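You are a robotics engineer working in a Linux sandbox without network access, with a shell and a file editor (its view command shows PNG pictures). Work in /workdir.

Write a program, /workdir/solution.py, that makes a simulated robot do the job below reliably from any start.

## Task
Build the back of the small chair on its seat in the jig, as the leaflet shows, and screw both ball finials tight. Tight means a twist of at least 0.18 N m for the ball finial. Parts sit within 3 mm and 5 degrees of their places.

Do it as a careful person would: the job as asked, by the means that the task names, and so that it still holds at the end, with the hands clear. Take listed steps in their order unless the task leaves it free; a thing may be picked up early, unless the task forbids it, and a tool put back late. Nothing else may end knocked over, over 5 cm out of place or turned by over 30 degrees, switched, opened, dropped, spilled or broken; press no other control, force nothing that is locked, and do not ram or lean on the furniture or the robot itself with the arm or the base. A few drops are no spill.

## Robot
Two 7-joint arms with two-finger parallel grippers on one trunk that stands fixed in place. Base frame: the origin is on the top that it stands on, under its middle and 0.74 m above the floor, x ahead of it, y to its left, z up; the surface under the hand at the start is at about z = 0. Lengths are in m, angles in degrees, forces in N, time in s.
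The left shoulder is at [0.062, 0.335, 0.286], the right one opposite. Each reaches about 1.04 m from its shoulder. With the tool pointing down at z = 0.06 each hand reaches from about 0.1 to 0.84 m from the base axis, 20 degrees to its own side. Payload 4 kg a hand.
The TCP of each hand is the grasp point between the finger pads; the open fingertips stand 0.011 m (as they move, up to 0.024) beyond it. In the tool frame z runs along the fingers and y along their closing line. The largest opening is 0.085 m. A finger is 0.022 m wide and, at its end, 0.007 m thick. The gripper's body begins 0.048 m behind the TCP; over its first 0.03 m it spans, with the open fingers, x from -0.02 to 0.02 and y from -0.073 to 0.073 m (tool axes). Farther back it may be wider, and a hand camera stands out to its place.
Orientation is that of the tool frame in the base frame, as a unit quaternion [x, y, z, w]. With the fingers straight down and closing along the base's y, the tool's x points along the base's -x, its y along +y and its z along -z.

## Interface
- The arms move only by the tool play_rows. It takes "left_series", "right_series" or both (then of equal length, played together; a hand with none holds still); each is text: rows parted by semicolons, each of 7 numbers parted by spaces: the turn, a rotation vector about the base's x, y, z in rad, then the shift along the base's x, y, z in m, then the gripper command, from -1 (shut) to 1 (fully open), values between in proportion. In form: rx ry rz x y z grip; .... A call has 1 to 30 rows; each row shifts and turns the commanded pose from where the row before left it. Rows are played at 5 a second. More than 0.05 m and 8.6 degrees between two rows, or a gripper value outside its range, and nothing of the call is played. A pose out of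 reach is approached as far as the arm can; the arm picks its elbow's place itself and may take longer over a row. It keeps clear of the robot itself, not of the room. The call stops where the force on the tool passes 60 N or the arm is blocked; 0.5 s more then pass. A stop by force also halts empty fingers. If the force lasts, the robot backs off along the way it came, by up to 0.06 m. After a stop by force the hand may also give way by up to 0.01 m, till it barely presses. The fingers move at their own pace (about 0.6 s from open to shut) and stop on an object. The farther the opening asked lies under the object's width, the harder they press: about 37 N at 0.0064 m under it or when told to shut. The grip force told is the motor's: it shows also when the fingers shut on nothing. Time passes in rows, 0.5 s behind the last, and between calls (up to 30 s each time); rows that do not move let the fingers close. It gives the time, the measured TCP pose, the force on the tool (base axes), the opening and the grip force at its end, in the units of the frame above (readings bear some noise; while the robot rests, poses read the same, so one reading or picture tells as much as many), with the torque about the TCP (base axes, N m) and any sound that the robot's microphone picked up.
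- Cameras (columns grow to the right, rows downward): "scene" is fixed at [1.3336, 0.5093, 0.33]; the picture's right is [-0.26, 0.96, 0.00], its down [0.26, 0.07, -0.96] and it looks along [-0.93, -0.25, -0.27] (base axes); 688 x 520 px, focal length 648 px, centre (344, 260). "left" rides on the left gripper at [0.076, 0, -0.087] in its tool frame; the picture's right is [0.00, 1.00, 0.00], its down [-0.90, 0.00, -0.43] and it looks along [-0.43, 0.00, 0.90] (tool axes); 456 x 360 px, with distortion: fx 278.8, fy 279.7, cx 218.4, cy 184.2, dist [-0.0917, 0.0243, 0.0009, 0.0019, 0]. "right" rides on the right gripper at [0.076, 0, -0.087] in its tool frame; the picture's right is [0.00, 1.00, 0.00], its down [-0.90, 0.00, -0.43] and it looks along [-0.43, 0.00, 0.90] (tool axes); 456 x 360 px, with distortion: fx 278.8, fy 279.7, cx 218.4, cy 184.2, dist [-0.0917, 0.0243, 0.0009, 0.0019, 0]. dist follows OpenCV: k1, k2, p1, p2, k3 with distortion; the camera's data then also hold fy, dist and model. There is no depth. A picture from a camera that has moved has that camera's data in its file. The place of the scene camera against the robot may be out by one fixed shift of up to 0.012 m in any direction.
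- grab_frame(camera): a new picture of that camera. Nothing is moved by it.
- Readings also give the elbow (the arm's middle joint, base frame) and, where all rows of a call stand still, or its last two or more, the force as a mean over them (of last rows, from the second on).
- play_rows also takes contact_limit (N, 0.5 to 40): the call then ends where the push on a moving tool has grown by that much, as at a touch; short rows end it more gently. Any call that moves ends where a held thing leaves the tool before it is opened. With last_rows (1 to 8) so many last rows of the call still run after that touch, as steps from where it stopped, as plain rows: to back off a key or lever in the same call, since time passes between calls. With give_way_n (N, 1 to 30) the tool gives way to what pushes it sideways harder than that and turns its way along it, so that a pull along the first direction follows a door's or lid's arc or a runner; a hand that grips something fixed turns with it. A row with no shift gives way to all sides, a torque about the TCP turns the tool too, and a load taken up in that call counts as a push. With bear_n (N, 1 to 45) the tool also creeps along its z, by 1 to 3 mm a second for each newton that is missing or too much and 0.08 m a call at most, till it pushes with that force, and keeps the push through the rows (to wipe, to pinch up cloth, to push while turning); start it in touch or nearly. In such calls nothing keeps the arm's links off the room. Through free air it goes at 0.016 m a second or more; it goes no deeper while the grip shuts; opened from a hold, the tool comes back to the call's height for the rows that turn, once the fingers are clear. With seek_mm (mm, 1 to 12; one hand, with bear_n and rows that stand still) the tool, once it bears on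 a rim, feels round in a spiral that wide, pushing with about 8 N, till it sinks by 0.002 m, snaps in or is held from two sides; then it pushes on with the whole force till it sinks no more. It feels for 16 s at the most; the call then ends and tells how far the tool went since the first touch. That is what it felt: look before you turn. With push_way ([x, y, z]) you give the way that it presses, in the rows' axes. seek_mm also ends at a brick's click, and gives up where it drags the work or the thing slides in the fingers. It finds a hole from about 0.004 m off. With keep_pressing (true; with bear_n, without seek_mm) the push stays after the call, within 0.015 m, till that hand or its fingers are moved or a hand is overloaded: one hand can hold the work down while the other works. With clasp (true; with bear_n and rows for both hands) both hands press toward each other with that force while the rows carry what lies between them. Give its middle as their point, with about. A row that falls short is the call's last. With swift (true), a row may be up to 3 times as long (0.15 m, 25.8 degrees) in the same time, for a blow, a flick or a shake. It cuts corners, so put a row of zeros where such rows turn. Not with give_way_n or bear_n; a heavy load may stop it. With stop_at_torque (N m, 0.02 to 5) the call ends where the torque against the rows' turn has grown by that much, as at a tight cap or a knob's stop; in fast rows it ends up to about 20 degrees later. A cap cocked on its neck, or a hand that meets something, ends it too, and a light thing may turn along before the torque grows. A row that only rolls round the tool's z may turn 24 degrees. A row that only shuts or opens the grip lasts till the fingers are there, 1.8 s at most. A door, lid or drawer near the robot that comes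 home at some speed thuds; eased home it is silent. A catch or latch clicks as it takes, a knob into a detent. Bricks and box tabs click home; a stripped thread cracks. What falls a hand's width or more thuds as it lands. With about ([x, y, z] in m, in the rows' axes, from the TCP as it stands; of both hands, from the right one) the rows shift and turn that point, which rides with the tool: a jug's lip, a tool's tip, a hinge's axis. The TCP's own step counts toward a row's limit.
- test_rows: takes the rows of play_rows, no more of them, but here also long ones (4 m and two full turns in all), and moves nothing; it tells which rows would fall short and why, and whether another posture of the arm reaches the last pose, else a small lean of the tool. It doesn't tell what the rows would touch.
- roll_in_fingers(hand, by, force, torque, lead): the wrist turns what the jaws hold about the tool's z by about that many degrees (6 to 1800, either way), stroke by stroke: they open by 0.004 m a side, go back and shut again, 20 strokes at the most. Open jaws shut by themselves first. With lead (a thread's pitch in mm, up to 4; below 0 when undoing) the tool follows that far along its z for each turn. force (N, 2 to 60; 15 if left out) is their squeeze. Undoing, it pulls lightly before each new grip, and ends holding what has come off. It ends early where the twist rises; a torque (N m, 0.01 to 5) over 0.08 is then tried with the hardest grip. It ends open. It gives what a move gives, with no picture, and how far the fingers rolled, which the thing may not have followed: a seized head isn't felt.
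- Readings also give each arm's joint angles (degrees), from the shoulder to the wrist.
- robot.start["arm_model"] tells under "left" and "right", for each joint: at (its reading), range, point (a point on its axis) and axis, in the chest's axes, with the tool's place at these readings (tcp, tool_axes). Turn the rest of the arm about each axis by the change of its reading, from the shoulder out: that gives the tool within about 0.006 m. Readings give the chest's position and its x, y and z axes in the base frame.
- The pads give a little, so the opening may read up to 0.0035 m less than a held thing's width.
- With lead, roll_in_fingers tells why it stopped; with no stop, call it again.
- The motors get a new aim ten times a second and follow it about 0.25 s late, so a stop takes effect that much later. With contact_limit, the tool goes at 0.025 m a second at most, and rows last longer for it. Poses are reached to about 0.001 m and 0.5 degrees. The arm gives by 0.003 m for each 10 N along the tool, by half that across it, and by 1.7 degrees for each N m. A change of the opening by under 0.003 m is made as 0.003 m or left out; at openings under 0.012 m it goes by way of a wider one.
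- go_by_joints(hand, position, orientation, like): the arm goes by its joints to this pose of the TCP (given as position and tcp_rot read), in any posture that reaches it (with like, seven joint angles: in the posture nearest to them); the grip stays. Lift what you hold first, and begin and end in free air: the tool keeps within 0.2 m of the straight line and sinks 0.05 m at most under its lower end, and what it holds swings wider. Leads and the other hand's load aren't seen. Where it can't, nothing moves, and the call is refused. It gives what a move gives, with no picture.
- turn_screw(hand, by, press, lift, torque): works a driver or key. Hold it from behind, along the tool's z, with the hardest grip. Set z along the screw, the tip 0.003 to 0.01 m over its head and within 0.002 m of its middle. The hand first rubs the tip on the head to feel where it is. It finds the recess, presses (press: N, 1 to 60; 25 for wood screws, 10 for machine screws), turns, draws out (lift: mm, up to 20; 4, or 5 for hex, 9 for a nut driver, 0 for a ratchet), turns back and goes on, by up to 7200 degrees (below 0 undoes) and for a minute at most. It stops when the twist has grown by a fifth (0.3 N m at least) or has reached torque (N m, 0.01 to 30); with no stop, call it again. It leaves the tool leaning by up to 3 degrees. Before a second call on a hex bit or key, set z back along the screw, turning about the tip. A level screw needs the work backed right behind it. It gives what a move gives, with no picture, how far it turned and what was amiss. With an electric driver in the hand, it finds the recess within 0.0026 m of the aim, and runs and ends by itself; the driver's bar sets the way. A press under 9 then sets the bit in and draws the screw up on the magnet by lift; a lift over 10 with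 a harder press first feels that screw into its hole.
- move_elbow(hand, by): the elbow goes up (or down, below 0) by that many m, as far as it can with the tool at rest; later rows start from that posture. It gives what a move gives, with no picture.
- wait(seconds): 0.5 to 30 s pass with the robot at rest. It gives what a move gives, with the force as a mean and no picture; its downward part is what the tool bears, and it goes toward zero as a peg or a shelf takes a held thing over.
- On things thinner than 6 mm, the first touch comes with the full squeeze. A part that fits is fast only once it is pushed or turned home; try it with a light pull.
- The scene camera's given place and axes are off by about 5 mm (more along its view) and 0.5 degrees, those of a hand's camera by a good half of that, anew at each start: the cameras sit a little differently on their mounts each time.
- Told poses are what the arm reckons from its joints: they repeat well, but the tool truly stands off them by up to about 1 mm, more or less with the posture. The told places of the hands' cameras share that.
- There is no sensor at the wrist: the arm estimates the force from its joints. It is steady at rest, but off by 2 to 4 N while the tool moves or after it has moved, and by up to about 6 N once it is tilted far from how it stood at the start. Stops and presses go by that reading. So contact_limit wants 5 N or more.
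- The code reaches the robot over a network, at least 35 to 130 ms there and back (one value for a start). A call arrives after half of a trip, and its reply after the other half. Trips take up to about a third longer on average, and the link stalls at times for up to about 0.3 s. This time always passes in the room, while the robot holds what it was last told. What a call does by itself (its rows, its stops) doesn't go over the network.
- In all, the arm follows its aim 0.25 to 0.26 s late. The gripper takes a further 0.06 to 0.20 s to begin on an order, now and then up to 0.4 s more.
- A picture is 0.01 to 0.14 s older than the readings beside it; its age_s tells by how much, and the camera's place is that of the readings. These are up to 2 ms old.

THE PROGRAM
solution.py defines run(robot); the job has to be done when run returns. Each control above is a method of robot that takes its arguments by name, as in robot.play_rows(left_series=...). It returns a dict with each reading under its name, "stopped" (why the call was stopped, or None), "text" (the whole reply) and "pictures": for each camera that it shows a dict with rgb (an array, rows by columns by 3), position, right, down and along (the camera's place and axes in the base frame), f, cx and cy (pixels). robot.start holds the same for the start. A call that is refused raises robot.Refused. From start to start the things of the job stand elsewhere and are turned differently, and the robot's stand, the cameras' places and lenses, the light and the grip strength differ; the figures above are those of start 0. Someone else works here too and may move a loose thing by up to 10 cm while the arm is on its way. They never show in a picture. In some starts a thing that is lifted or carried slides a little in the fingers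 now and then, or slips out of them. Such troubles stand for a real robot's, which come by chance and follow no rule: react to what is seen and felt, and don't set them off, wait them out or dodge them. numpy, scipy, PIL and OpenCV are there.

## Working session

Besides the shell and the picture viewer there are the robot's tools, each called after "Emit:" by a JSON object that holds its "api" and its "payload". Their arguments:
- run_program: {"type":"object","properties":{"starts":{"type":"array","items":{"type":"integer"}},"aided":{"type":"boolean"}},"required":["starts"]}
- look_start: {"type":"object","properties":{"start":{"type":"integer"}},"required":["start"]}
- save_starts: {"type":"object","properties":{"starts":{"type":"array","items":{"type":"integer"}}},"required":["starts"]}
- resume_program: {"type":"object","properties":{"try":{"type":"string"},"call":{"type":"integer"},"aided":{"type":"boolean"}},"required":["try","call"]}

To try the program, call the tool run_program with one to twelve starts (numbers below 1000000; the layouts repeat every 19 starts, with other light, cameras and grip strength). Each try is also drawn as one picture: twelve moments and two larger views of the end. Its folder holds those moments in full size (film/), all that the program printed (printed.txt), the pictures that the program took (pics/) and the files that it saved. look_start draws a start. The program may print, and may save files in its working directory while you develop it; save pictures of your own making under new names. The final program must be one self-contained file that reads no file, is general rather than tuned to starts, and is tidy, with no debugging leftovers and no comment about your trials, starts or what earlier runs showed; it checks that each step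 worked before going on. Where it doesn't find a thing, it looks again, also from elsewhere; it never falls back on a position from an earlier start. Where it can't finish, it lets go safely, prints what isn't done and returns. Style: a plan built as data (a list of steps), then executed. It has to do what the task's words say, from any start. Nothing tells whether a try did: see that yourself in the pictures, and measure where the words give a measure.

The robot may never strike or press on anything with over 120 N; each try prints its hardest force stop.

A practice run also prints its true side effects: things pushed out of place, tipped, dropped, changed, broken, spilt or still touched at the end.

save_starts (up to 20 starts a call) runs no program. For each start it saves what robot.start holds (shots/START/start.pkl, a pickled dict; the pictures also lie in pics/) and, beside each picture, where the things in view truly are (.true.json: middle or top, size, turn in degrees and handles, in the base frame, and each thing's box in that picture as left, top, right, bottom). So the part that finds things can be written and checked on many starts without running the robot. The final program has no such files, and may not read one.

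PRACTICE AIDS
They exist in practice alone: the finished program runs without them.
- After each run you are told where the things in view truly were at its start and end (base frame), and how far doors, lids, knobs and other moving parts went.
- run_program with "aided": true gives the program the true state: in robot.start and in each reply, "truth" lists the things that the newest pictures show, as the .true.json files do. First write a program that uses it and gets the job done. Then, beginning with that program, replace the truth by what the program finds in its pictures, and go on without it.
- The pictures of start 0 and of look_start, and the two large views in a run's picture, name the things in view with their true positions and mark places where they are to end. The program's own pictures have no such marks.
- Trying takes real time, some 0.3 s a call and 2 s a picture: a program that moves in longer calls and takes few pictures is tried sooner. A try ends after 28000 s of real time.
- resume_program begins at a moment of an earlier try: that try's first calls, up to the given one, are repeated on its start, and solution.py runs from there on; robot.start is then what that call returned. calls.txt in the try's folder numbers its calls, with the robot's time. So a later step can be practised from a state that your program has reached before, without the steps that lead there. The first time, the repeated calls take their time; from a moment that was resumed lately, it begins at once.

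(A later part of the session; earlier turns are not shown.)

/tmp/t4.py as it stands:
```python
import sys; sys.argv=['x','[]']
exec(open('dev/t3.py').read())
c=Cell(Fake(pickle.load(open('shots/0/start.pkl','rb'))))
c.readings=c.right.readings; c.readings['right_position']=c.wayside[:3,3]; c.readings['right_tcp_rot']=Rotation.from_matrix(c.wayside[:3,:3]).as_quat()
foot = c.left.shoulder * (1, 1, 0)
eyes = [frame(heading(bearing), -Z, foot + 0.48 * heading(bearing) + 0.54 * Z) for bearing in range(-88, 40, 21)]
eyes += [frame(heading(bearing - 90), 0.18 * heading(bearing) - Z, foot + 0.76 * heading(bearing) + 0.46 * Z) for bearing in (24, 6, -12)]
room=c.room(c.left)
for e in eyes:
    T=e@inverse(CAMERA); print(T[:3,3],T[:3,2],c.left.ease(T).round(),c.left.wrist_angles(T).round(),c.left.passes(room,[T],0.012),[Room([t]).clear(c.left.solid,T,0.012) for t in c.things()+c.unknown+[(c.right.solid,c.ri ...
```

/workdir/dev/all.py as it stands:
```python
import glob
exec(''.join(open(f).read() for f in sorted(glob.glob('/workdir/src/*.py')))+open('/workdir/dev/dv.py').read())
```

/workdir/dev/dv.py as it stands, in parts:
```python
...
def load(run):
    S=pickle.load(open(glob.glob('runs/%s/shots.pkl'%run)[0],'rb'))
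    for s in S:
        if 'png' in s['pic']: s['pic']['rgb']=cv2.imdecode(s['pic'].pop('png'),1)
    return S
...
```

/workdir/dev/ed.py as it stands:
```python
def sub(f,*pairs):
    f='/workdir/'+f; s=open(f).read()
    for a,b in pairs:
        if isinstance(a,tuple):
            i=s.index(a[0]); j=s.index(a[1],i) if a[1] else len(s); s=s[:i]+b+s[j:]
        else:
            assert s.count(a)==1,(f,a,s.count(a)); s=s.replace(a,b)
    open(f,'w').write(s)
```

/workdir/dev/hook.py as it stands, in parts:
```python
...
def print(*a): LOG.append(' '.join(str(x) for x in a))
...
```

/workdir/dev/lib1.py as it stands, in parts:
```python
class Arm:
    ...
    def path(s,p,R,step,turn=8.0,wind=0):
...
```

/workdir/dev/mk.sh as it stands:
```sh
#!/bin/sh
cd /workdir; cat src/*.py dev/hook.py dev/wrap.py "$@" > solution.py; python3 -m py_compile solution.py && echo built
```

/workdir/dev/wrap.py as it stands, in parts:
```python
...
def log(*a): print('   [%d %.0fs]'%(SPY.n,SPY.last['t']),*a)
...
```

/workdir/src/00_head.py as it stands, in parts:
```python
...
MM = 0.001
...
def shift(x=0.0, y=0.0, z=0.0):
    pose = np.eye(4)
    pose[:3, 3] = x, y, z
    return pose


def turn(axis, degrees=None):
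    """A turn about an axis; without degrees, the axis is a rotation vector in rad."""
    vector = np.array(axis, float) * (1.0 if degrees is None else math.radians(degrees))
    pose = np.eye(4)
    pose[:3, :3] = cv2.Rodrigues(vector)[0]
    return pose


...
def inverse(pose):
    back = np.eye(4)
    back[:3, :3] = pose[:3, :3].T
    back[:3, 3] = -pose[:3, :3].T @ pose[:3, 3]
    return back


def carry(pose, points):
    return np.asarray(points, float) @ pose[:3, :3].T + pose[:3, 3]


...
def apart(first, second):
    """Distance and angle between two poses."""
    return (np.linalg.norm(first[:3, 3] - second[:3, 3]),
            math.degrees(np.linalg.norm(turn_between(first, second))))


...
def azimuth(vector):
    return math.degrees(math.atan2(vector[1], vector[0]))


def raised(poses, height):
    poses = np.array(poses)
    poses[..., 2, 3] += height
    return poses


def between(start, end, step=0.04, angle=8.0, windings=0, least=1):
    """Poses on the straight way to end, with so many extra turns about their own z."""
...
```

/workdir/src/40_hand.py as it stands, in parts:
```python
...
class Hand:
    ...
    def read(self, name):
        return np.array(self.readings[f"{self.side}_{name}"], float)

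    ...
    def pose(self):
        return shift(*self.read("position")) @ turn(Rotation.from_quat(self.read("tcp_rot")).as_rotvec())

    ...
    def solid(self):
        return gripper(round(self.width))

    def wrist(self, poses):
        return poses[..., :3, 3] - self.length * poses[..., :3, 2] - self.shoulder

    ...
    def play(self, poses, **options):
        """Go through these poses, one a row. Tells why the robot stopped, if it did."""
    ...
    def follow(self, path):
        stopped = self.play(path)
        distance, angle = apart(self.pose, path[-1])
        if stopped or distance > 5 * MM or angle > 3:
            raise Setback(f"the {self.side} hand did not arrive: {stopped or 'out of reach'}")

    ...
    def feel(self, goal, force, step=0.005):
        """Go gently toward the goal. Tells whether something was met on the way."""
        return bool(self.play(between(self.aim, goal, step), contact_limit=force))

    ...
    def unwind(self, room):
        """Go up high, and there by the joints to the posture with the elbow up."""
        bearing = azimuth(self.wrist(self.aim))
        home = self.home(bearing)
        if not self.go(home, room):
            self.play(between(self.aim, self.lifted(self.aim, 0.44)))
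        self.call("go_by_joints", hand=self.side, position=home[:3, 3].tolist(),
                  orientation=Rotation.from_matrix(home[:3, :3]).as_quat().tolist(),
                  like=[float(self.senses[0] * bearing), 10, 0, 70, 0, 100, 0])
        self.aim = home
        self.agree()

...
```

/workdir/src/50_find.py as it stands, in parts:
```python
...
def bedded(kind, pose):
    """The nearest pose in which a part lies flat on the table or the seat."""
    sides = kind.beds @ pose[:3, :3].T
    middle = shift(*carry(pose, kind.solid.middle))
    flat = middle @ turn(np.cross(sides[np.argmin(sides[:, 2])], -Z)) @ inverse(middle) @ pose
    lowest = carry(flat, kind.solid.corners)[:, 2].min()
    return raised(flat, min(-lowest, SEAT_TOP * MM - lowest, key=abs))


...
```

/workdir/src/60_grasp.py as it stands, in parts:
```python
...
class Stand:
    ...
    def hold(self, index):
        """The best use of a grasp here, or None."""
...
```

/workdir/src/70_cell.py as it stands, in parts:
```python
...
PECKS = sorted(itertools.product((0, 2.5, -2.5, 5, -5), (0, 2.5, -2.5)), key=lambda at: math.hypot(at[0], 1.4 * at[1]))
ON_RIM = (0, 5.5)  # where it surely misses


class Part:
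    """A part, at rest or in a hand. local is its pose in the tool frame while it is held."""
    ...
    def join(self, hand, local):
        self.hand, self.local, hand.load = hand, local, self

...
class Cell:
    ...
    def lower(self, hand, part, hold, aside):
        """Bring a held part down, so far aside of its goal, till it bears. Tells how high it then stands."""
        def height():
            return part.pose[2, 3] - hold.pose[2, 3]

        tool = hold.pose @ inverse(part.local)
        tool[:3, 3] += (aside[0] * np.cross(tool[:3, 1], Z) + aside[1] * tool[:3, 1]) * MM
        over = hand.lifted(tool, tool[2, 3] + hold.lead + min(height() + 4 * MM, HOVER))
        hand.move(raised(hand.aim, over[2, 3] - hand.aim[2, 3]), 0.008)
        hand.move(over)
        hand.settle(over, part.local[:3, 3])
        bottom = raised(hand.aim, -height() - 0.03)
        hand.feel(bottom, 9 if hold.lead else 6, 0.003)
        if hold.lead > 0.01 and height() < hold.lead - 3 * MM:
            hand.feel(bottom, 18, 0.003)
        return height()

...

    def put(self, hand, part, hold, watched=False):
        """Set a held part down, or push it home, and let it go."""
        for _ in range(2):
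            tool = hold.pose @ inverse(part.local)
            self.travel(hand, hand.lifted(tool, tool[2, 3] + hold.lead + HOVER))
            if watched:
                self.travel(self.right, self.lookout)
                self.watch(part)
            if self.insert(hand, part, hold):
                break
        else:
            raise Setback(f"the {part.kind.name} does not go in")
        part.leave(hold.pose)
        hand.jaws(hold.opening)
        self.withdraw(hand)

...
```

```bash
cd /workdir && cat dev/t4.py | head -40; head -8 runs/027_start8/log.txt | cut -c1-150; python3 - <<'E'
import pickle
S=pickle.load(open('runs/027_start8/shots.pkl','rb'))
for s in S[-3:]: print(s['tag'],s['cam'],{k:v for k,v in s['read'].items() if k.startswith('left')}, [ (t['name'],t['centre'],t.get('tilt')) for t in s['truth'] if 'finial' in t['name']])
E
```

```text
# offline: accuracy of two-camera fits of held / placed parts
exec(open('dev/all.py').read())
import re,sys
def nums(s): return np.array([float(x) for x in re.findall(r'-?\d+\.?\d*',s)])
def session(run):
    S=load(run); import os
    f=glob.glob('runs/%s/log.txt'%run) or glob.glob('runs/%s/printed.txt'%run); L=open(f[0]).read().split('\n')
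    M={}
    for l in L:
        m=re.match(r'\s+\[\d+ \d+s\] (left|right) \[(.*)\] \[(.*)\] cast (.*)',l)
        if m: M[m[1]]=Mount(); M[m[1]].error=np.r_[nums(m[2])*MM,np.radians(nums(m[3]))]; M[m[1]].cast=float(m[4])
        m=re.match(r'\s+\[\d+ \d+s\] jig \[(.*?)\] yaw (\S+)',l)
        if m: jig=shift(*nums(m[1])*MM)@turn(Z,float(m[2]))
    return S,L,M,jig
GOALS=[(s.arguments[0],s.arguments[1]) for s in PLAN[1:-1]]
def cases(run):
    S,L,M,jig=session(run); by={int(s['tag']):s for s in S}; true=seat_true(alltruth(S[:10]))
    for l in L:
        m=re.match(r'\s+\[(\d+) \d+s\] (watch|inspect)',l)
        if not m or int(m[1]) not in by or int(m[1])-1 not in by: continue
        a,b=by[int(m[1])-1],by[int(m[1])]
        if a['cam']==b['cam']: continue
        T={(t['name'],tuple(t['centre'])):t for s in(a,b) for t in s['truth'] if kind_of(t['name'])}.values()
        tl=tool(a['read'],'left'); 
        t=min(T,key=lambda t:np.linalg.norm((np.array(t['centre'])-tl[:3,3])*(1,1,0.15)))
        if t['tilt']>1 or np.linalg.norm((np.array(t['centre'])-tl[:3,3])[:2])>0.04: continue
        k=kind_of(t['name']); pose=shift(*t['centre'])@turn(Z,45)@shift(*-k.solid.middle)
        things=[(JIG,jig)]
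        for kk,spot in GOALS:
            g=true@place(*spot)
            if any(u is not t and kind_of(u['name']) is kk and np.linalg.norm(carry(g,kk.solid.middle)-u['centre'])<0.004 for u in T) and np.linalg.norm(carry(g,kk.solid.middle)-t['centre'])>0.004: things.append((kk.solid,jig@place(*spot)))
        yield dict(mode=m[2],n=int(m[1]),kind=k,pose=pose,views={s['cam']:mkview(s,M[s['cam']]) for s in(a,b)},things=things,tool=tl,jig=jig,true=true)
if __name__=='__main__' and len(sys.argv)>1:
    C=[c for r in('023_start2','023_start3','023_start5','023_start8') for c in cases(r)]
    pickle.dump([{k:(v.name if k=='kind' else v) for k,v in c.items() if k not in('things','views')} for c in C],open('/tmp/cases.pkl','wb'))
    print(len(C))
   [6] go_by_joints None 
   [48 68s] search lower rail [('0.82', 1553), ('0.72', 861)]
   [48 68s] search crest rail [('0.85', 1028)]
   [48 68s] search finial [('0.91', 362), ('0.93', 166)]
   [48 68s] search finial [('0.93', 166)]
   [59 104s] jig [430.6 134.2   0. ] yaw 45.01 rack [-314.9   25.     0. ] 45.00 lost []
   [59 104s] left [0.9 1.5 3.8] [-0.06  0.25 -0.16] cast 0.08
   [59 104s] right [0.7 3.7 1.2] [ 0.64 -0.08  0.4 ] cast 0.00
642 right {'left_position': [0.2639, 0.1142, 0.3358], 'left_tcp_rot': [0.925, 0.001, 0.381, 0.002], 'left_force': [1.0, 2.3, 2.0], 'left_ft_torque': [0.02, 0.09, -0.4], 'left_width': 0.0264, 'left_grip_force': 21.8, 'left_joint angles': [32.4, -13.0, -48.3, 125.1, 39.9, 61.5, -99.8], 'left_elbow': [-0.0199, 0.389, 0.6951], 'left_mean force': [1.01, 2.34, 1.96], "left joints allow a turn about the tool's z of": [280.0, -180.0]} [('ball finial', [0.453, 0.29, 0.261], 0), ('ball finial', [0.276, 0.114, 0.317], 9)]
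681 right {'left_position': [0.2608, 0.1154, 0.3262], 'left_tcp_rot': [0.924, 0.002, 0.383, -0.001], 'left_force': [1.2, 1.8, 1.6], 'left_ft_torque': [-0.14, 0.06, -0.33], 'left_width': 0.0851, 'left_grip_force': 0.0, 'left_joint angles': [30.5, -12.2, -51.7, 126.5, 40.9, 61.2, -102.7], 'left_elbow': [-0.0169, 0.3842, 0.6958], 'left_mean force': [1.19, 1.71, 1.58], "left joints allow a turn about the tool's z of": [280.0, -180.0]} [('ball finial', [0.453, 0.29, 0.261], 0), ('ball finial', [0.013, 0.232, 0.013], 90)]
682 left {'left_position': [0.2608, 0.1154, 0.3262], 'left_tcp_rot': [0.924, 0.002, 0.383, -0.001], 'left_force': [1.2, 1.8, 1.6], 'left_ft_torque': [-0.14, 0.06, -0.33], 'left_width': 0.0851, 'left_grip_force': 0.0, 'left_joint angles': [30.5, -12.2, -51.7, 126.5, 40.9, 61.2, -102.7], 'left_elbow': [-0.0169, 0.3842, 0.6958], 'left_mean force': [1.19, 1.71, 1.58], "left joints allow a turn about the tool's z of": [280.0, -180.0]} [('ball finial', [0.453, 0.29, 0.261], 0), ('ball finial', [0.013, 0.232, 0.013], 90)]
```

```bash
cd /workdir && python3 - <<'E'
exec(open('dev/ed.py').read())
sub('src/70_cell.py',
(("        bottom = raised(hand.aim, -height() - 0.03)","    def put("),
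'''        hand.feel(raised(hand.aim, -height() - 0.012), *((9, 0.003) if hold.lead > SHALLOW else (6, FINE)))
        return height()

    def insert(self, hand, part, hold):
        """Peck round till a part goes in. Each touch on the rim of a shallow hole tells anew how it is held."""
        if not 0 < hold.lead < SHALLOW:
            return any(self.lower(hand, part, hold, aside) < 5 * MM or not hold.lead for aside in PECKS)
        for aside in [ON_RIM, *PECKS, PECKS[0]]:
            height = self.lower(hand, part, hold, aside)
            if aside is not ON_RIM and hold.lead - height > min(0.6 * hold.lead, 5 * MM):
                if height > 1.5 * MM:
                    hand.feel(raised(hand.aim, -height - 2 * MM), 11, FINE)
                return True
            part.local = inverse(hand.pose) @ raised(part.pose, hold.lead - height)
        return False

'''),
("ON_RIM = (0, 5.5)  # where it surely misses\n","ON_RIM = (0, 5.5)  # where it surely misses\nSHALLOW = 0.03  # the holes are no deeper than this; the posts are taller\nFINE = 1.5 * MM  # rows this short end a touch before a part slips in the fingers\n"))
sub('src/40_hand.py',
('''        stopped = self.play(path)
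        distance''','''        stopped = self.play(path)
        if not stopped and 2.5 * MM < apart(self.pose, path[-1])[0] < 15 * MM:
            stopped = self.play(between(self.aim, path[-1]))
        distance'''),
("bearing = azimuth(self.wrist(self.aim))","bearing = np.clip(azimuth(self.wrist(self.aim)), -55, 55)"))
sub('src/50_find.py',
('''    """The nearest pose in which a part lies flat on the table or the seat."""
    sides = kind.beds @ pose[:3, :3].T
    middle = shift(*carry(pose, kind.solid.middle))
    flat = middle @ turn(np.cross(sides[np.argmin(sides[:, 2])], -Z)) @ inverse(middle) @ pose
''','''    """The nearest pose in which a part lies on the table or the seat: flat on a side, if it nearly does."""
    sides = kind.beds @ pose[:3, :3].T
    tip = np.cross(sides[np.argmin(sides[:, 2])], -Z)
    middle = shift(*carry(pose, kind.solid.middle))
    flat = middle @ turn(tip * (np.linalg.norm(tip) < 0.06)) @ inverse(middle) @ pose
'''))
E
dev/mk.sh
```

```text
built
```

Emit:
{"api": "run_program", "payload": {"starts": [5,8,2,0], "aided": true}}

```text
start 5: the program ran to its end; ended at 1885 s after 1117 calls; force stops 0; side effects: none; picture: runs/028_start5/film.png
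truly, at the start (base frame, m): chair post middle [0.049, -0.12, 0.123], turned 45.0 degrees; chair post middle [0.099, -0.071, 0.123], turned 45.0 degrees; lower back rail middle [0.514, 0.211, 0.01], turned 136.0 degrees; turned spindle middle [0.074, -0.188, 0.084], turned 45.0 degrees; turned spindle middle [0.105, -0.157, 0.084], turned 45.0 degrees; turned spindle middle [0.136, -0.126, 0.084], turned 45.0 degrees; turned spindle middle [0.167, -0.095, 0.084], turned 45.0 degrees; vase splat middle [0.17, -0.191, 0.084], turned 45.0 degrees; arched crest rail middle [0.566, 0.251, 0.023], turned 139.0 degrees; ball finial middle [0.63, 0.368, 0.013], turned -116.0 degrees; ball finial middle [0.606, 0.303, 0.013], turned 65.0 degrees; small chair seat middle [0.361, 0.064, 0.025], turned 45.0 degrees; leaflet middle [0.38, 0.546, 0.133], turned 57.0 degrees
truly, at the end (base frame, m): chair post middle [0.205, 0.043, 0.136], turned 45.0 degrees; chair post middle [0.382, 0.219, 0.136], turned -45.0 degrees; lower back rail middle [0.294, 0.131, 0.081], turned 45.0 degrees; turned spindle middle [0.232, 0.069, 0.151], turned -105.0 degrees; turned spindle middle [0.257, 0.094, 0.151], turned 90.0 degrees; turned spindle middle [0.331, 0.167, 0.151], turned 90.0 degrees; turned spindle middle [0.357, 0.193, 0.151], turned -105.0 degrees; vase splat middle [0.409, 0.007, 0.041], turned -45.0 degrees; arched crest rail middle [0.566, 0.251, 0.023], turned 139.0 degrees; ball finial middle [0.63, 0.368, 0.013], turned -116.0 degrees; ball finial middle [0.606, 0.303, 0.013], turned 65.0 degrees; small chair seat middle [0.361, 0.064, 0.025], turned 45.0 degrees
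rs | first post: the post does not go in | first post: the post does not go in | splat: the splat slipped out of the fingers | splat: the fingers did not close on the splat as they should | splat: the fingers did not close on the splat as they should | splat: the left hand finds no free way | splat: the fingers did not close on the splat as they should | splat: the fingers did not close on the splat as they should | splat: the fingers did not close on the splat as they should | splat: the left hand finds no free way | not done: splat, crest rail, first finial, second finial, look the back over

start 8: the program ran to its end; ended at 2726 s after 1661 calls; force stops 0; side effects: none; picture: runs/028_start8/film.png
truly, at the start (base frame, m): chair post middle [0.12, -0.049, 0.123], turned 45.0 degrees; chair post middle [0.17, 0.0, 0.123], turned 45.0 degrees; lower back rail middle [0.625, 0.277, 0.01], turned -32.0 degrees; turned spindle middle [0.144, -0.117, 0.084], turned 45.0 degrees; turned spindle middle [0.175, -0.086, 0.084], turned 45.0 degrees; turned spindle middle [0.206, -0.055, 0.084], turned 45.0 degrees; turned spindle middle [0.238, -0.024, 0.084], turned 45.0 degrees; vase splat middle [0.24, -0.12, 0.084], turned 45.0 degrees; arched crest rail middle [0.646, 0.397, 0.023], turned 131.0 degrees; ball finial middle [0.644, 0.518, 0.013], turned -59.0 degrees; ball finial middle [0.776, 0.441, 0.013], turned -72.0 degrees; leaflet middle [0.362, 0.521, 0.133], turned 44.0 degrees; small chair seat middle [0.431, 0.134, 0.025], turned 45.0 degrees
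truly, at the end (base frame, m): chair post middle [0.276, 0.113, 0.136], turned 45.0 degrees; chair post middle [0.452, 0.29, 0.136], turned -45.0 degrees; lower back rail middle [0.364, 0.202, 0.081], turned 45.0 degrees; turned spindle middle [0.301, 0.14, 0.151], turned -29.0 degrees; turned spindle middle [0.327, 0.165, 0.151], turned 31.0 degrees; turned spindle middle [0.401, 0.239, 0.151], turned -26.0 degrees; turned spindle middle [0.426, 0.264, 0.151], turned 30.0 degrees; vase splat middle [0.364, 0.202, 0.151], turned 45.0 degrees; arched crest rail middle [0.646, 0.397, 0.023], turned 131.0 degrees; ball finial middle [0.644, 0.518, 0.013], turned -59.0 degrees; ball finial middle [0.776, 0.441, 0.013], turned -72.0 degrees; small chair seat middle [0.431, 0.134, 0.025], turned 45.0 degrees; leaflet middle [0.362, 0.521, 0.133], turned 44.0 degrees
first post: the post does not go in | first post: the post does not go in | second spindle: the spindle slipped out of the fingers | fourth spindle: the spindle slipped out of the fingers | splat: the splat is nowhere to be seen | splat: the splat is nowhere to be seen | splat: the splat is nowhere to be seen | splat: the splat is nowhere to be seen | splat: the splat is nowhere to be seen | splat: the splat is nowhere to be seen | splat: the splat is nowhere to be seen | splat: the splat is nowhere to be seen | not done: splat, crest rail, first finial, second finial, look the back over

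start 2: the program ran to its end; ended at 1175 s after 476 calls; force stops 0; side effects: none; picture: runs/028_start2/film.png
truly, at the start (base frame, m): chair post middle [0.12, -0.05, 0.123], turned 45.0 degrees; chair post middle [0.17, 0.0, 0.123], turned 45.0 degrees; lower back rail middle [0.609, 0.279, 0.01], turned 137.0 degrees; turned spindle middle [0.144, -0.117, 0.084], turned 45.0 degrees; turned spindle middle [0.175, -0.086, 0.084], turned 45.0 degrees; turned spindle middle [0.206, -0.055, 0.084], turned 45.0 degrees; turned spindle middle [0.238, -0.024, 0.084], turned 45.0 degrees; vase splat middle [0.24, -0.12, 0.084], turned 45.0 degrees; arched crest rail middle [0.63, 0.374, 0.023], turned -38.0 degrees; ball finial middle [0.719, 0.418, 0.013], turned 37.0 degrees; ball finial middle [0.664, 0.483, 0.013], turned -148.0 degrees; small chair seat middle [0.431, 0.134, 0.025], turned 45.0 degrees; leaflet middle [0.414, 0.607, 0.133], turned 55.0 degrees
truly, at the end (base frame, m): chair post middle [0.276, 0.113, 0.136], turned -47.0 degrees; chair post middle [0.453, 0.29, 0.136], turned 133.0 degrees; lower back rail middle [0.364, 0.202, 0.081], turned -135.0 degrees; turned spindle middle [0.302, 0.139, 0.151], turned 157.0 degrees; turned spindle middle [0.328, 0.165, 0.151], turned -29.0 degrees; turned spindle middle [0.401, 0.238, 0.151], turned 151.0 degrees; turned spindle middle [0.426, 0.264, 0.151], turned 165.0 degrees; vase splat middle [0.364, 0.201, 0.151], turned 45.0 degrees; arched crest rail middle [0.364, 0.201, 0.235], turned 45.0 degrees; ball finial middle [0.276, 0.113, 0.261], turned -47.0 degrees; ball finial middle [0.453, 0.29, 0.261], turned 101.0 degrees; small chair seat middle [0.431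, 0.134, 0.025], turned 45.0 degrees

start 0: the program ran to its end; ended at 1487 s after 650 calls; force stops 0; side effects: none; picture: runs/028_start0/film.png
truly, at the start (base frame, m): chair post middle [0.12, -0.049, 0.123], turned 45.0 degrees; chair post middle [0.17, 0.0, 0.123], turned 45.0 degrees; lower back rail middle [0.611, 0.271, 0.01], turned -44.0 degrees; turned spindle middle [0.144, -0.117, 0.084], turned 45.0 degrees; turned spindle middle [0.175, -0.086, 0.084], turned 45.0 degrees; turned spindle middle [0.206, -0.055, 0.084], turned 45.0 degrees; turned spindle middle [0.238, -0.024, 0.084], turned 45.0 degrees; vase splat middle [0.24, -0.12, 0.084], turned 45.0 degrees; arched crest rail middle [0.699, 0.371, 0.023], turned -67.0 degrees; ball finial middle [0.853, 0.418, 0.013], turned -98.0 degrees; ball finial middle [0.391, 0.351, 0.013], turned 32.0 degrees; leaflet middle [0.41, 0.599, 0.133], turned 39.0 degrees; small chair seat middle [0.431, 0.134, 0.025], turned 45.0 degrees
truly, at the end (base frame, m): chair post middle [0.276, 0.113, 0.136], turned 43.0 degrees; chair post middle [0.452, 0.29, 0.136], turned 43.0 degrees; lower back rail middle [0.364, 0.201, 0.081], turned -135.0 degrees; turned spindle middle [0.302, 0.139, 0.151], turned -150.0 degrees; turned spindle middle [0.328, 0.164, 0.151], turned -150.0 degrees; turned spindle middle [0.401, 0.238, 0.151], turned -150.0 degrees; turned spindle middle [0.426, 0.264, 0.151], turned -150.0 degrees; vase splat middle [0.365, 0.201, 0.151], turned 45.0 degrees; arched crest rail middle [0.364, 0.202, 0.235], turned 45.0 degrees; ball finial middle [0.276, 0.113, 0.261], turned 73.0 degrees; ball finial middle [0.452, 0.29, 0.261], turned 116.0 degrees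; small chair seat middle [0.431, 0.134, 0.025], turned 45.0 degrees
lower rail: the lower rail slipped out of the fingers | lower rail: the left hand did not arrive: stopped in row 1 (left hand): the held thing lef | lower rail: the lower rail is no longer where it was | lower rail: the lower rail slipped out of the fingers
```

```bash
cd /workdir && cat > dev/lg.py <<'E'
# compact log: runs of 'lower' lines folded
import sys,re
for run in sys.argv[1].split(','):
    out=[];acc=[]
    for l in open(f'/workdir/runs/{run}/log.txt').read().split('\n'):
        m=re.match(r'\s+\[(\d+) \d+s\] lower \((.*?)\) h (\S+) of (\d+)',l)
        if m:
            if not acc: acc=['   [%s] lower/%s:'%(m[1],m[4])]
            acc.append(m[3]); continue
        if acc: out.append(' '.join(acc)); acc=[]
        if 'go_by_joints None' in l or 'roll_in_fingers' in l: continue
        out.append(re.sub(r' +',' ',l)[:170])
    a,b=(int(x) for x in (sys.argv[2:4] or (0,9999)))
    print(run); print('\n'.join(out[a:b]))
E
python3 dev/lg.py 028_start5; python3 dev/lg.py 028_start8
```

```text
028_start5
 [48 68s] search lower rail [('0.77', 1806), ('0.59', 1227)]
 [48 68s] search crest rail [('0.82', 1422)]
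 [48 68s] search finial [('0.91', 292), ('0.81', 345)]
 [48 68s] search finial [('0.81', 345)]
 [54] test_rows: right hand would fall short: row 11, 12 (row 11: the arm would meet the other arm; short by 0.012 m and 3.0 degrees; another posture of the arm reaches t
 [60 105s] jig [361.1 64.5 0. ] yaw 45.09 rack [-314.6 24.7 0. ] 45.06 lost []
 [60 105s] left [-0.3 -0.3 0.8] [-0. 0.02 -0.13] cast 0.01
 [60 105s] right [ 3.3 -2.5 3.9] [-0.1 0.18 0.15] cast 0.00
done: find the jig and the parts
 [69 120s] picked post tilt 0 cost 0.0 open 38 width 16.4
 [71] STOP stopped in row 30 (left hand): the held thing left the tool; the commanded pose is now the measured one
 [71 126s] follow failed 39 goal [0.38 0.22 0.28] [ 0. 0. -1.] miss [-30.4 -92.1 21.8] 0.3 q [ 88. 17. 6. 100. -2. 64. -127.] [ 52. 8. 20. 101. -3. 73. -76.] min ease 36 
first post: the post slipped out of the fingers
 [90 165s] search post [('0.78', 757)]
 [102 188s] confirm post True q0.81 n548 err[-0.7 -0.3 -0.5] tilt0/0
 [111 200s] picked post tilt 0 cost 0.0 open 38 width 16.4
 [117 211s] watch q0.62 n325 seen [ 2.2 2.2 -0.4] 1.2 err[-0.6 0.5 -0.4] tilt0/0
   [123] lower/18: 17.9 16.1 20.1 16.1 19.9 17.8 17.9 17.9 16.0 19.9 18.1 17.7 17.8 18.4 17.5 18.0 18.1
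 [185 331s] watch q0.53 n321 seen [-3.8 -3.8 2.1] 1.6 MOVED err[ 0.1 -0.2 2.3] tilt2/1
   [190] lower/18: 20.2 16.3 19.4 18.2 17.8 18.0 17.9 17.8 17.9 18.0 17.9 18.2 17.9 17.8 17.8 18.3 17.8
first post: the post does not go in
   [268] lower/0: 0.3
 [283 499s] confirm post True q0.84 n545 err[-0.7 0.4 -0.5] tilt0/0
 [293 515s] picked post tilt 0 cost 0.0 open 38 width 16.4
 [300 527s] watch q0.63 n328 seen [2.9 2.9 0.6] 1.4 MOVED err[-0.3 1.1 0.9] tilt1/2
   [306] lower/18: 18.4 18.2 16.4 19.4 18.0 17.7 18.2 16.3 19.6 17.9 17.8 18.2 18.1 16.1 19.8 17.8 17.8
 [392 665s] watch q0.65 n327 seen [-2. -2. 0.] 0.8 err[ 0.9 1.2 -0. ] tilt2/0
   [398] lower/18: 18.0 19.8 17.8 18.0 18.5 17.6 18.0 18.1 17.8 18.2 17.6 18.3 17.9 17.9 18.0 18.0 17.7
first post: the post does not go in
   [501] lower/0: 3.0
 [516 853s] confirm post False q0.24 n543 err[ 51.3 -116.6 120.5] tilt105/0
 [534 891s] search post [('0.78', 710)]
 [544 914s] confirm post True q0.79 n586 err[-1.1 1.7 -0.3] tilt105/105
 [554 932s] picked post tilt 16 cost 2.1 open 38 width 17.2
   [562] lower/0: -1.8
 [575 966s] confirm post True q0.66 n596 err[0.1 1. 0.1] tilt92/92
 [585 987s] picked post tilt 46 cost 3.2 open 38 width 16.0
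 [592 1000s] watch q0.65 n318 seen [ 1.4 1.4 -1.1] 0.6 err[-0.5 1.1 1.9] tilt1/0
   [598] lower/18: 19.5 17.9 17.9 0.3
 [617 1039s] inspect q0.69 n345 off [0.5 0.2 0.2] err[ 0.1 0.6 -0.3] tilt0/0
done: first post
 [627 1057s] picked post tilt 0 cost 0.0 open 38 width 16.4
 [631 1062s] watch q0.69 n301 seen [0.1 0.1 0.6] 0.4 err[0.7 1.3 0. ] tilt0/0
   [636] lower/18: 17.8 -0.0
 [644 1084s] inspect q0.80 n339 off [0.9 0.5 0.4] err[ 0.6 2. -0. ] tilt0/0
done: second post
 [655 1102s] confirm lower rail True q0.77 n798 err[-0.3 -0.6 0. ] tilt0/0
 [664 1118s] picked lower rail tilt 0 cost 2.2 open 39 width 30.0
 [671 1130s] watch q0.71 n261 seen [ 1.1 1.1 -1.8] 0.3 err[-1.2 -0.3 0.4] tilt0/0
   [676] lower/181: 0.6
 [681 1153s] inspect q0.76 n365 off [ 0.3 -1.4 0.4] err[-0.4 0.8 -1.1] tilt0/0
done: lower rail
 [690 1168s] picked spindle tilt 0 cost 0.0 open 34 width 11.6
 [695 1181s] watch q0.67 n254 seen [ 0.9 1.6 -1.6] 0.1 err[-0.9 -0.9 0.1] tilt0/0
   [699] lower/12: 12.1 0.0
 [707 1202s] inspect q0.66 n261 off [ 0.4 -1. 0.1] err[-0.8 0.6 -1.5] tilt0/0
done: first spindle
 [714 1213s] picked spindle tilt 0 cost 0.0 open 34 width 11.6
 [719 1221s] watch q0.69 n262 seen [-0.1 -0.5 -2.5] 0.2 err[-0.8 1.6 0.1] tilt0/0
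   [723] lower/12: 12.4 -0.2
 [732 1242s] inspect q0.75 n244 off [ 0.2 -2.5 0.1] err[-0.2 1.4 -3. ] tilt0/0
done: second spindle
 [741 1255s] picked spindle tilt 0 cost 0.0 open 34 width 11.6
 [745 1261s] watch q0.75 n251 seen [ 0.5 1.8 -3.8] 0.3 MOVED err[ 0.1 1.7 -4.1] tilt0/0
   [751] lower/12: 8.1 0.2
 [759 1284s] inspect q0.80 n240 off [ 1. -2.8 0.6] err[ 0.4 1.7 -3.3] tilt0/1
done: third spindle
 [768 1296s] picked spindle tilt 0 cost 0.0 open 34 width 11.6
 [774 1311s] watch q0.74 n235 seen [0.8 1.4 0.1] 0.4 err[-0.6 -0. -0.5] tilt0/0
   [779] lower/12: 11.8 0.0
 [787 1332s] inspect q0.68 n248 off [1.2 0.3 0.3] err[-0.3 1.5 -0.2] tilt0/0
done: fourth spindle
 [789] test_rows: left hand would fall short: row 24 (row 24: the arm would meet the other arm; short by 0.007 m and 4.0 degrees; another posture of the arm reaches the l
 [790] test_rows: left hand would fall short: row 24, 25, 26 (row 24: the arm would meet the other arm; short by 0.008 m and 6.0 degrees; another posture of the arm reach
 [791] test_rows: left hand would fall short: row 25, 26, 27 (row 25: the arm would meet the other arm; short by 0.007 m and 5.0 degrees; another posture of the arm reach
 [800 1355s] picked splat tilt 0 cost 0.0 open 30 width 8.0
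 [802] STOP stopped in row 27 (left hand): the held thing left the tool; the commanded pose is now the measured one
 [802 1361s] follow failed 35 goal [0.29 0.13 0.26] [ 0. 0. -1.] miss [ 2.2 -36.2 117.9] 0.4 q [ 62. 40. -28. 80. 20. 65. 42.] [ 21. 4. -26. 90. 2. 86. 88.] min ease 12 h
splat: the splat slipped out of the fingers
 [817 1384s] search splat []
 [847 1418s] search splat [('0.81', 461), ('0.78', 223)]
 [859 1447s] confirm splat True q0.75 n416 err[-0.8 -0. 0.1] tilt97/97
 [866 1463s] shut widths [0.0, 78.0] expected 56 miss [ 0.4 -3.4 6.4]
splat: the fingers did not close on the splat as they should
 [877 1477s] confirm splat False q0.26 n311 err[-7.8 18. 0.1] tilt96/97
 [890 1502s] search splat [('0.83', 544)]
 [899 1518s] confirm splat True q0.75 n422 err[-0.2 1.1 -1.4] tilt96/96
 [907 1531s] picked splat tilt 6 cost 1.6 open 78 width 56.0
   [916] lower/0: -2.7
 [928 1570s] confirm splat True q0.76 n416 err[-0.3 0.7 -0.5] tilt90/90
 [938] STOP stopped in row 1 (left hand): the held thing left the tool; the commanded pose is now the measured one
 [939 1585s] shut widths [0.0, 78.0] expected 56 miss [ 0.9 -0.5 5.3]
splat: the fingers did not close on the splat as they should
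 [954 1605s] confirm splat False q0.30 n249 err[-16.3 15.7 -0.5] tilt90/90
 [968 1634s] search splat [('0.78', 533)]
 [980 1657s] confirm splat True q0.77 n404 err[-0.1 1.4 0. ] tilt90/90
 [988 1669s] picked splat tilt 60 cost 6.5 open 62 width 40.0
splat: the left hand finds no free way
   [1000] lower/0: -0.0
 [1012 1712s] confirm splat True q0.74 n423 err[-0.1 0.2 1.8] tilt90/90
 [1019 1724s] shut widths [34.8, 49.6] expected 40 miss [ 0.1 0.5 -0.1]
splat: the fingers did not close on the splat as they should
 [1030 1738s] confirm splat True q0.70 n425 err[0. 0.5 2.2] tilt90/90
 [1037 1750s] shut widths [34.8, 61.6] expected 40 miss [ 0.4 0.8 -1. ]
splat: the fingers did not close on the splat as they should
 [1048 1764s] confirm splat True q0.76 n418 err[ 0.1 1.2 -0.3] tilt90/90
 [1056 1776s] shut widths [0.0, 78.4] expected 56 miss [ 1.4 -1.3 5.8]
splat: the fingers did not close on the splat as they should
 [1067 1791s] confirm splat False q0.36 n227 err[-6.9 10.2 -0.3] tilt90/90
 [1082 1820s] search splat [('0.77', 494), ('0.72', 535)]
 [1091 1833s] confirm splat True q0.77 n381 err[0.7 0.9 0. ] tilt90/90
 [1102 1853s] picked splat tilt 60 cost 11.5 open 62 width 40.0
splat: the left hand finds no free way
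not done: splat, crest rail, first finial, second finial, look the back over
   [1114] lower/0: -0.6
 [1117 1885s] end; cpu 73

028_start8
 [48 68s] search lower rail [('0.83', 1557), ('0.68', 971)]
 [48 68s] search crest rail [('0.84', 1034)]
 [48 68s] search finial [('0.91', 366), ('0.94', 166)]
 [48 68s] search finial [('0.94', 166)]
 [59 105s] jig [430.5 134.3 0. ] yaw 44.95 rack [-314.8 24.9 0. ] 44.95 lost []
 [59 105s] left [1.1 1.5 3.9] [-0.08 0.2 -0.13] cast 0.08
 [59 105s] right [0.8 3.6 1.1] [ 0.6 -0.12 0.39] cast 0.00
done: find the jig and the parts
 [70 124s] picked post tilt 0 cost 0.0 open 38 width 16.3
 [75 133s] watch q0.61 n327 seen [-0.6 -0.6 0.8] 0.3 err[-0.4 -0.3 0.2] tilt0/0
   [79] lower/18: 18.3 18.0 17.9 18.0 18.0 17.9 18.1 16.9 19.1 17.9 17.9 18.1 17.7 17.0 19.1 17.9 17.9
 [163 272s] watch q0.62 n327 seen [-3.7 -3.7 -0.6] 1.5 MOVED err[ 1.2 -0.7 -0.4] tilt2/1
   [170] lower/18: 17.4 18.2 17.9 17.6 18.3 17.7 18.1 17.5 21.7 17.9 18.0 17.8 18.0 17.6 18.5 18.0 17.8
first post: the post does not go in
   [245] lower/18: 18.0 17.9 17.6 18.5 17.9 17.7 18.1 18.0 17.8 18.3 17.4 18.7 17.7 17.7 18.6 17.9 17.7 18.2 17.6 18.3 17.9 17.8 17.9 18.1 17.9 18.2 17.9 18.0 18.1 17.8 17.6 18.4 18.1 17.9
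 [422 712s] search post [('0.81', 667)]
 [431 730s] confirm post True q0.74 n591 err[-0.3 0.2 0.9] tilt85/85
 [440 743s] picked post tilt 40 cost 2.5 open 38 width 16.0
 [447 755s] watch q0.64 n320 seen [ 2.4 2.4 -0.2] 0.7 err[-1.4 -1. 1.1] tilt1/0
   [451] lower/18: 18.3 16.5 17.6 19.8 18.1 17.8 17.9 17.9 18.0 18.3 17.6 18.3 17.8 18.0 18.2 17.8 19.0
 [524 884s] watch q0.58 n322 seen [-1.8 -1.8 0.2] 1.1 err[0.4 0.2 0.1] tilt2/0
   [531] lower/18: 18.4 17.6 18.1 17.6 18.4 18.1 18.0 18.0 17.4 18.4 17.8 17.6 18.6 17.8 17.6 18.4 17.9
first post: the post does not go in
   [618] lower/0: -3.0
 [632 1061s] confirm post True q0.77 n600 err[-0.8 -0. 0.8] tilt85/86
 [641 1080s] picked post tilt 41 cost 2.1 open 38 width 16.3
 [648 1095s] watch q0.65 n373 seen [ 1.6 -1.6 0.5] 0.8 err[-0.5 0.3 0.2] tilt0/0
   [653] lower/18: 17.8 -0.1
 [664 1121s] inspect q0.72 n362 off [0.7 1.5 0.3] err[-0.5 -0.1 1. ] tilt0/0
done: first post
 [671 1135s] picked post tilt 0 cost 0.0 open 38 width 16.3
 [675 1140s] watch q0.66 n307 seen [0.8 0.8 0. ] 0.0 err[-0.8 -0. 0.3] tilt0/0
   [680] lower/18: 18.1 0.0
 [690 1165s] inspect q0.68 n339 off [1.2 0.1 0.1] err[-0.3 1.1 -0.4] tilt0/0
done: second post
 [701 1182s] confirm lower rail True q0.81 n798 err[-0.6 -0.5 0. ] tilt0/0
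 [708 1193s] picked lower rail tilt 0 cost 0.2 open 52 width 30.1
 [715 1207s] watch q0.76 n252 seen [-0.5 -0.5 -1.2] 0.3 err[-0.4 -0.5 0.3] tilt0/0
   [720] lower/181: -0.0
 [725 1231s] inspect q0.62 n364 off [0.5 1.5 0.2] err[-0.1 -0.5 1.3] tilt0/0
done: lower rail
 [734 1248s] picked spindle tilt 0 cost 0.0 open 34 width 12.0
 [739 1256s] watch q0.67 n237 seen [-0. -0. -1.2] 0.2 err[-0.2 -0.5 0.9] tilt0/0
   [743] lower/12: 12.5 -0.0
 [755 1281s] inspect q0.71 n246 off [ 0.2 -1.8 0.3] err[ 0.5 -0.2 -2.3] tilt0/0
done: first spindle
 [766 1300s] picked spindle tilt 0 cost 0.0 open 34 width 12.0
 [768] STOP stopped in row 28 (left hand): the held thing left the tool; the commanded pose is now the measured one
 [768 1306s] follow failed 34 goal [0.4 0.24 0.26] [ 0. 0. -1.] miss [-12. -61.9 0. ] 27.8 q [ 45. 27. -33. 104. 18. 54. 49.] [ 20. 10. -5. 103. 1. 66. -13.] min ease 42 
second spindle: the spindle slipped out of the fingers
 [787 1343s] search spindle [('0.85', 493)]
 [796 1355s] confirm spindle True q0.82 n405 err[-0.7 0.5 -0.5] tilt1/0
 [811 1379s] picked spindle tilt 0 cost 0.0 open 34 width 11.5
 [818 1394s] watch q0.66 n235 seen [ 0.2 0. -0.1] 0.1 err[-0.2 -0.1 0.7] tilt1/0
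   [826] lower/12: 12.2 0.1
 [838 1422s] inspect q0.65 n260 off [0.3 0.5 0.2] err[ 0.4 -0.5 0. ] tilt0/0
done: second spindle
 [850 1441s] picked spindle tilt 0 cost 0.0 open 34 width 12.0
 [855 1448s] watch q0.71 n239 seen [ 1. 0.3 -3.5] 0.9 MOVED err[-0. -0.5 -3.8] tilt0/0
   [863] lower/12: 8.3 0.0
 [873 1474s] inspect q0.76 n245 off [ 0.3 -2.3 0.3] err[ 0.8 -0.1 -2.8] tilt0/0
done: third spindle
 [880 1486s] picked spindle tilt 0 cost 0.0 open 34 width 12.0
 [883] STOP stopped in row 4 (left hand): the held thing left the tool; the commanded pose is now the measured one
 [883 1494s] follow failed 51 goal [0.3 0.14 0.26] [-0. -0. -1.] miss [-19.7 -85. 147.7] 51.4 q [ 55. 33. -37. 96. 22. 59. 36.] [ 37. 6. -16. 81. 1. 93. -31.] min ease 12
fourth spindle: the spindle slipped out of the fingers
 [900 1523s] search spindle [('0.92', 530), ('0.61', 208), ('0.59', 213)]
 [909 1538s] confirm spindle True q0.91 n431 err[-0. 0.3 -0.3] tilt92/92
 [920 1553s] picked spindle tilt 46 cost 3.7 open 34 width 12.0
 [928 1572s] watch q0.63 n250 seen [1.8 1.8 3.3] 0.7 MOVED err[-0.6 -0. 2.5] tilt1/0
   [931] lower/12: 35.3 -8.4
 [952 1606s] confirm spindle True q0.85 n387 err[-0.7 -0.2 -0.7] tilt0/1
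 [952 1606s] inspect q0.85 n387 off [ 0.9 -0.2 0.5] err[-0.7 -0.2 -0.7] tilt0/1
done: fourth spindle
 [961 1628s] picked splat tilt 0 cost 0.0 open 30 width 8.0
 [968 1642s] watch q0.58 n225 seen [-0.7 -0.7 -1.9] 0.6 err[ 0.1 -0.2 5.3] tilt0/0
   [971] lower/12: 17.3 -0.0
 [993 1685s] confirm splat False q0.54 n389 err[-0.6 -0.2 2.3] tilt0/0
 [1006 1706s] search splat [('0.65', 401), ('0.65', 401)]
 [1015 1721s] confirm splat False q0.57 n382 err[-0.2 0.7 -1.2] tilt0/0
 [1024 1734s] confirm splat False q0.53 n330 err[-0.2 0.7 -1.2] tilt0/0
 [1058 1783s] search splat [('0.72', 291), ('0.71', 291)]
 [1068 1809s] confirm splat False q0.61 n326 err[-0.5 0.7 -0.8] tilt0/0
 [1077 1821s] confirm splat False q0.54 n331 err[-0.4 0.7 -0.7] tilt0/0
splat: the splat is nowhere to be seen
 [1090 1842s] search splat [('0.66', 427), ('0.65', 423)]
 [1099 1855s] confirm splat False q0.54 n333 err[-0.6 0.5 -0.1] tilt0/0
 [1111 1877s] confirm splat False q0.54 n389 err[-0.5 0.6 -0.1] tilt0/0
 [1144 1922s] search splat [('0.73', 291), ('0.73', 291)]
 [1154 1948s] confirm splat False q0.60 n326 err[-0.3 0.5 -0.8] tilt0/0
 [1163 1960s] confirm splat False q0.53 n329 err[-0.3 0.5 -0.8] tilt0/0
splat: the splat is nowhere to be seen
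 [1176 1981s] search splat [('0.68', 419), ('0.68', 419)]
 [1185 1994s] confirm splat False q0.55 n330 err[-0.6 0.4 -0.3] tilt0/0
 [1197 2016s] confirm splat False q0.53 n389 err[-0.6 0.4 -0.3] tilt0/0
 [1230 2063s] search splat [('0.71', 292), ('0.70', 292)]
 [1240 2088s] confirm splat False q0.59 n326 err[-0.3 0.3 -0.2] tilt0/1
 [1249 2101s] confirm splat False q0.52 n331 err[-0.3 0.2 -0.1] tilt0/1
splat: the splat is nowhere to be seen
 [1262 2122s] search splat [('0.67', 418), ('0.67', 418)]
 [1271 2135s] confirm splat False q0.53 n331 err[-0.5 0.1 -0.5] tilt0/0
 [1283 2157s] confirm splat False q0.55 n379 err[-0.5 0.1 -0.5] tilt0/0
 [1316 2203s] search splat [('0.71', 293), ('0.71', 293)]
 [1326 2228s] confirm splat False q0.55 n326 err[-0.2 0.6 -0.7] tilt0/1
 [1335 2241s] confirm splat False q0.53 n333 err[-0.2 0.7 -0.8] tilt0/1
splat: the splat is nowhere to be seen
 [1348 2262s] search splat [('0.68', 422), ('0.67', 422)]
 [1357 2275s] confirm splat False q0.51 n333 err[-0.6 0.6 0.1] tilt0/0
 [1366 2287s] confirm splat False q0.55 n389 err[-0.6 0.6 0.1] tilt0/0
 [1396 2321s] search splat [('0.73', 292), ('0.73', 292)]
 [1406 2346s] confirm splat False q0.60 n326 err[-0.4 0.5 -0.8] tilt0/1
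 [1415 2359s] confirm splat False q0.53 n331 err[-0.4 0.5 -0.8] tilt0/1
splat: the splat is nowhere to be seen
 [1428 2380s] search splat [('0.69', 425), ('0.69', 424)]
 [1437 2392s] confirm splat False q0.51 n333 err[-0.7 1. 0. ] tilt0/0
 [1446 2405s] confirm splat False q0.55 n389 err[-0.7 1. 0. ] tilt0/0
 [1479 2450s] search splat [('0.72', 290), ('0.72', 290)]
 [1489 2471s] confirm splat False q0.61 n325 err[-0.5 0.6 -0.3] tilt0/1
 [1498 2484s] confirm splat False q0.53 n326 err[-0.5 0.6 -0.3] tilt0/1
splat: the splat is nowhere to be seen
 [1511 2505s] search splat [('0.67', 432), ('0.67', 431)]
 [1520 2518s] confirm splat False q0.53 n331 err[-0.6 1. 0.1] tilt0/0
 [1529 2530s] confirm splat False q0.59 n389 err[-0.6 1. 0.2] tilt0/0
 [1559 2564s] search splat [('0.72', 291), ('0.71', 292)]
 [1569 2586s] confirm splat False q0.57 n326 err[-0.3 0.4 -0.7] tilt0/1
 [1578 2598s] confirm splat False q0.55 n331 err[-0.3 0.5 -0.7] tilt0/1
splat: the splat is nowhere to be seen
 [1591 2619s] search splat [('0.67', 415), ('0.67', 415)]
 [1600 2632s] confirm splat False q0.53 n327 err[-0.4 0.6 -0.6] tilt0/0
 [1609 2644s] confirm splat False q0.55 n389 err[-0.4 0.5 -0.7] tilt0/0
 [1642 2688s] search splat [('0.72', 293), ('0.72', 293)]
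 [1652 2713s] confirm splat False q0.59 n326 err[-0.7 0.5 -0.6] tilt0/0
 [1661 2726s] confirm splat False q0.57 n327 err[-0.7 0.5 -0.5] tilt0/0
splat: the splat is nowhere to be seen
not done: splat, crest rail, first finial, second finial, look the back over
 [1661 2726s] end; cpu 112
```

```bash
cd /workdir && cat dev/pm.py | head -30; python3 - <<'E'
import pickle,numpy as np
for run in ('028_start8','028_start5'):
  S=pickle.load(open(f'runs/{run}/shots.pkl','rb'))
  for s in S:
    n=int(s['tag'])
    if 60<n<700 and s['cam']=='right':
        r=s['read']; P=[t for t in s['truth'] if 'post' in t['name']]
        if not P: continue
        t=min(P,key=lambda t:np.linalg.norm(np.array(t['centre'])-r['left_position']))
        print(run,n,r['left_position'],r['left_tcp_rot'],r['left_grip_force'],{k:v for k,v in t.items() if k in('centre','yaw','tilt')})
E
```

```text
# usage: pm.py RUN "tags or a-b" cols scale
import sys,cv2,glob,pickle,numpy as np
run=sys.argv[1]; cols=int(sys.argv[3]) if len(sys.argv)>3 else 3; sc=float(sys.argv[4]) if len(sys.argv)>4 else 1
want=[]
for w in sys.argv[2].split():
    a=[int(x) for x in w.split('-')]; want+=range(a[0],a[-1]+1)
ims=[]
for s in pickle.load(open(glob.glob('runs/%s/shots.pkl'%run)[0],'rb')):
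    if int(s['tag']) in want:
        im=cv2.imdecode(s['pic']['png'],1)[...,::-1]; im=cv2.resize((255*(im/255.)**0.8).astype(np.uint8),(int(456*sc),int(360*sc)),interpolation=cv2.INTER_CUBIC if sc>1 else cv2.INTER_AREA); cv2.putText(im,s['tag']+s['cam'][0],(3,14),0,0.5,(0,255,255),1); ims.append(im)
while len(ims)%cols: ims.append(ims[0]*0)
cv2.imwrite('/tmp/m.png',np.vstack([np.hstack(ims[i:i+cols]) for i in range(0,len(ims),cols)]))
028_start8 75 [0.4516, 0.2897, 0.2763] [-0.382, 0.924, 0.001, 0.002] 22.4 {'centre': [0.452, 0.29, 0.198], 'yaw': 53.0, 'tilt': 0}
028_start8 163 [0.4517, 0.2898, 0.2771] [-0.382, 0.924, 0.001, 0.002] 22.0 {'centre': [0.449, 0.289, 0.199], 'yaw': 54.0, 'tilt': 2}
028_start8 447 [0.4415, 0.2799, 0.2775] [0.853, 0.353, 0.356, -0.147] 22.1 {'centre': [0.453, 0.291, 0.198], 'yaw': 41.0, 'tilt': 1}
028_start8 524 [0.4417, 0.2801, 0.2785] [0.854, 0.353, 0.354, -0.148] 21.8 {'centre': [0.451, 0.29, 0.199], 'yaw': 36.0, 'tilt': 2}
028_start8 648 [0.4419, 0.2998, 0.2741] [0.855, -0.354, 0.351, 0.145] 22.0 {'centre': [0.452, 0.29, 0.2], 'yaw': -44.0, 'tilt': 0}
028_start8 663 [0.4417, 0.3004, 0.2486] [0.854, -0.352, 0.354, 0.147] 0.0 {'centre': [0.453, 0.29, 0.136], 'yaw': -45.0, 'tilt': 0}
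028_start8 675 [0.2741, 0.1127, 0.2772] [0.924, 0.382, 0.0, -0.001] 21.7 {'centre': [0.275, 0.113, 0.199], 'yaw': 45.0, 'tilt': 0}
028_start8 689 [0.2755, 0.1127, 0.2531] [0.924, 0.382, 0.001, -0.001] 0.1 {'centre': [0.276, 0.113, 0.136], 'yaw': 45.0, 'tilt': 0}
028_start5 117 [0.3813, 0.2198, 0.2763] [0.924, 0.383, 0.0, -0.003] 22.0 {'centre': [0.382, 0.22, 0.199], 'yaw': 138.0, 'tilt': 0}
028_start5 185 [0.3823, 0.2199, 0.2761] [0.924, 0.383, 0.001, -0.001] 22.4 {'centre': [0.381, 0.219, 0.199], 'yaw': 139.0, 'tilt': 2}
028_start5 300 [0.3816, 0.2197, 0.2773] [-0.384, 0.923, 0.002, 0.002] 22.3 {'centre': [0.383, 0.22, 0.199], 'yaw': -49.0, 'tilt': 1}
028_start5 392 [0.3822, 0.2201, 0.2761] [-0.383, 0.924, -0.002, -0.01] 21.6 {'centre': [0.381, 0.219, 0.199], 'yaw': -52.0, 'tilt': 2}
028_start5 592 [0.3687, 0.2067, 0.2735] [0.853, 0.354, 0.355, -0.145] 21.9 {'centre': [0.383, 0.219, 0.197], 'yaw': -45.0, 'tilt': 1}
028_start5 616 [0.3698, 0.2084, 0.2515] [0.853, 0.354, 0.355, -0.145] 0.0 {'centre': [0.382, 0.219, 0.136], 'yaw': -45.0, 'tilt': 0}
028_start5 631 [0.2063, 0.044, 0.276] [-0.383, 0.924, 0.0, 0.001] 21.9 {'centre': [0.205, 0.042, 0.199], 'yaw': 45.0, 'tilt': 0}
028_start5 643 [0.2059, 0.0433, 0.2522] [-0.383, 0.924, -0.001, 0.001] 0.0 {'centre': [0.205, 0.042, 0.136], 'yaw': 45.0, 'tilt': 0}
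028_start5 671 [0.2936, 0.1315, 0.3247] [-0.383, 0.924, -0.001, -0.002] 21.5 {'centre': [0.382, 0.219, 0.136], 'yaw': -45.0, 'tilt': 0}
028_start5 680 [0.2933, 0.1315, 0.1384] [-0.383, 0.924, -0.001, -0.003] 0.1 {'centre': [0.382, 0.219, 0.136], 'yaw': -45.0, 'tilt': 0}
028_start5 695 [0.3562, 0.1945, 0.2615] [-0.5, 0.866, -0.002, -0.001] 22.2 {'centre': [0.382, 0.219, 0.136], 'yaw': -45.0, 'tilt': 0}
```

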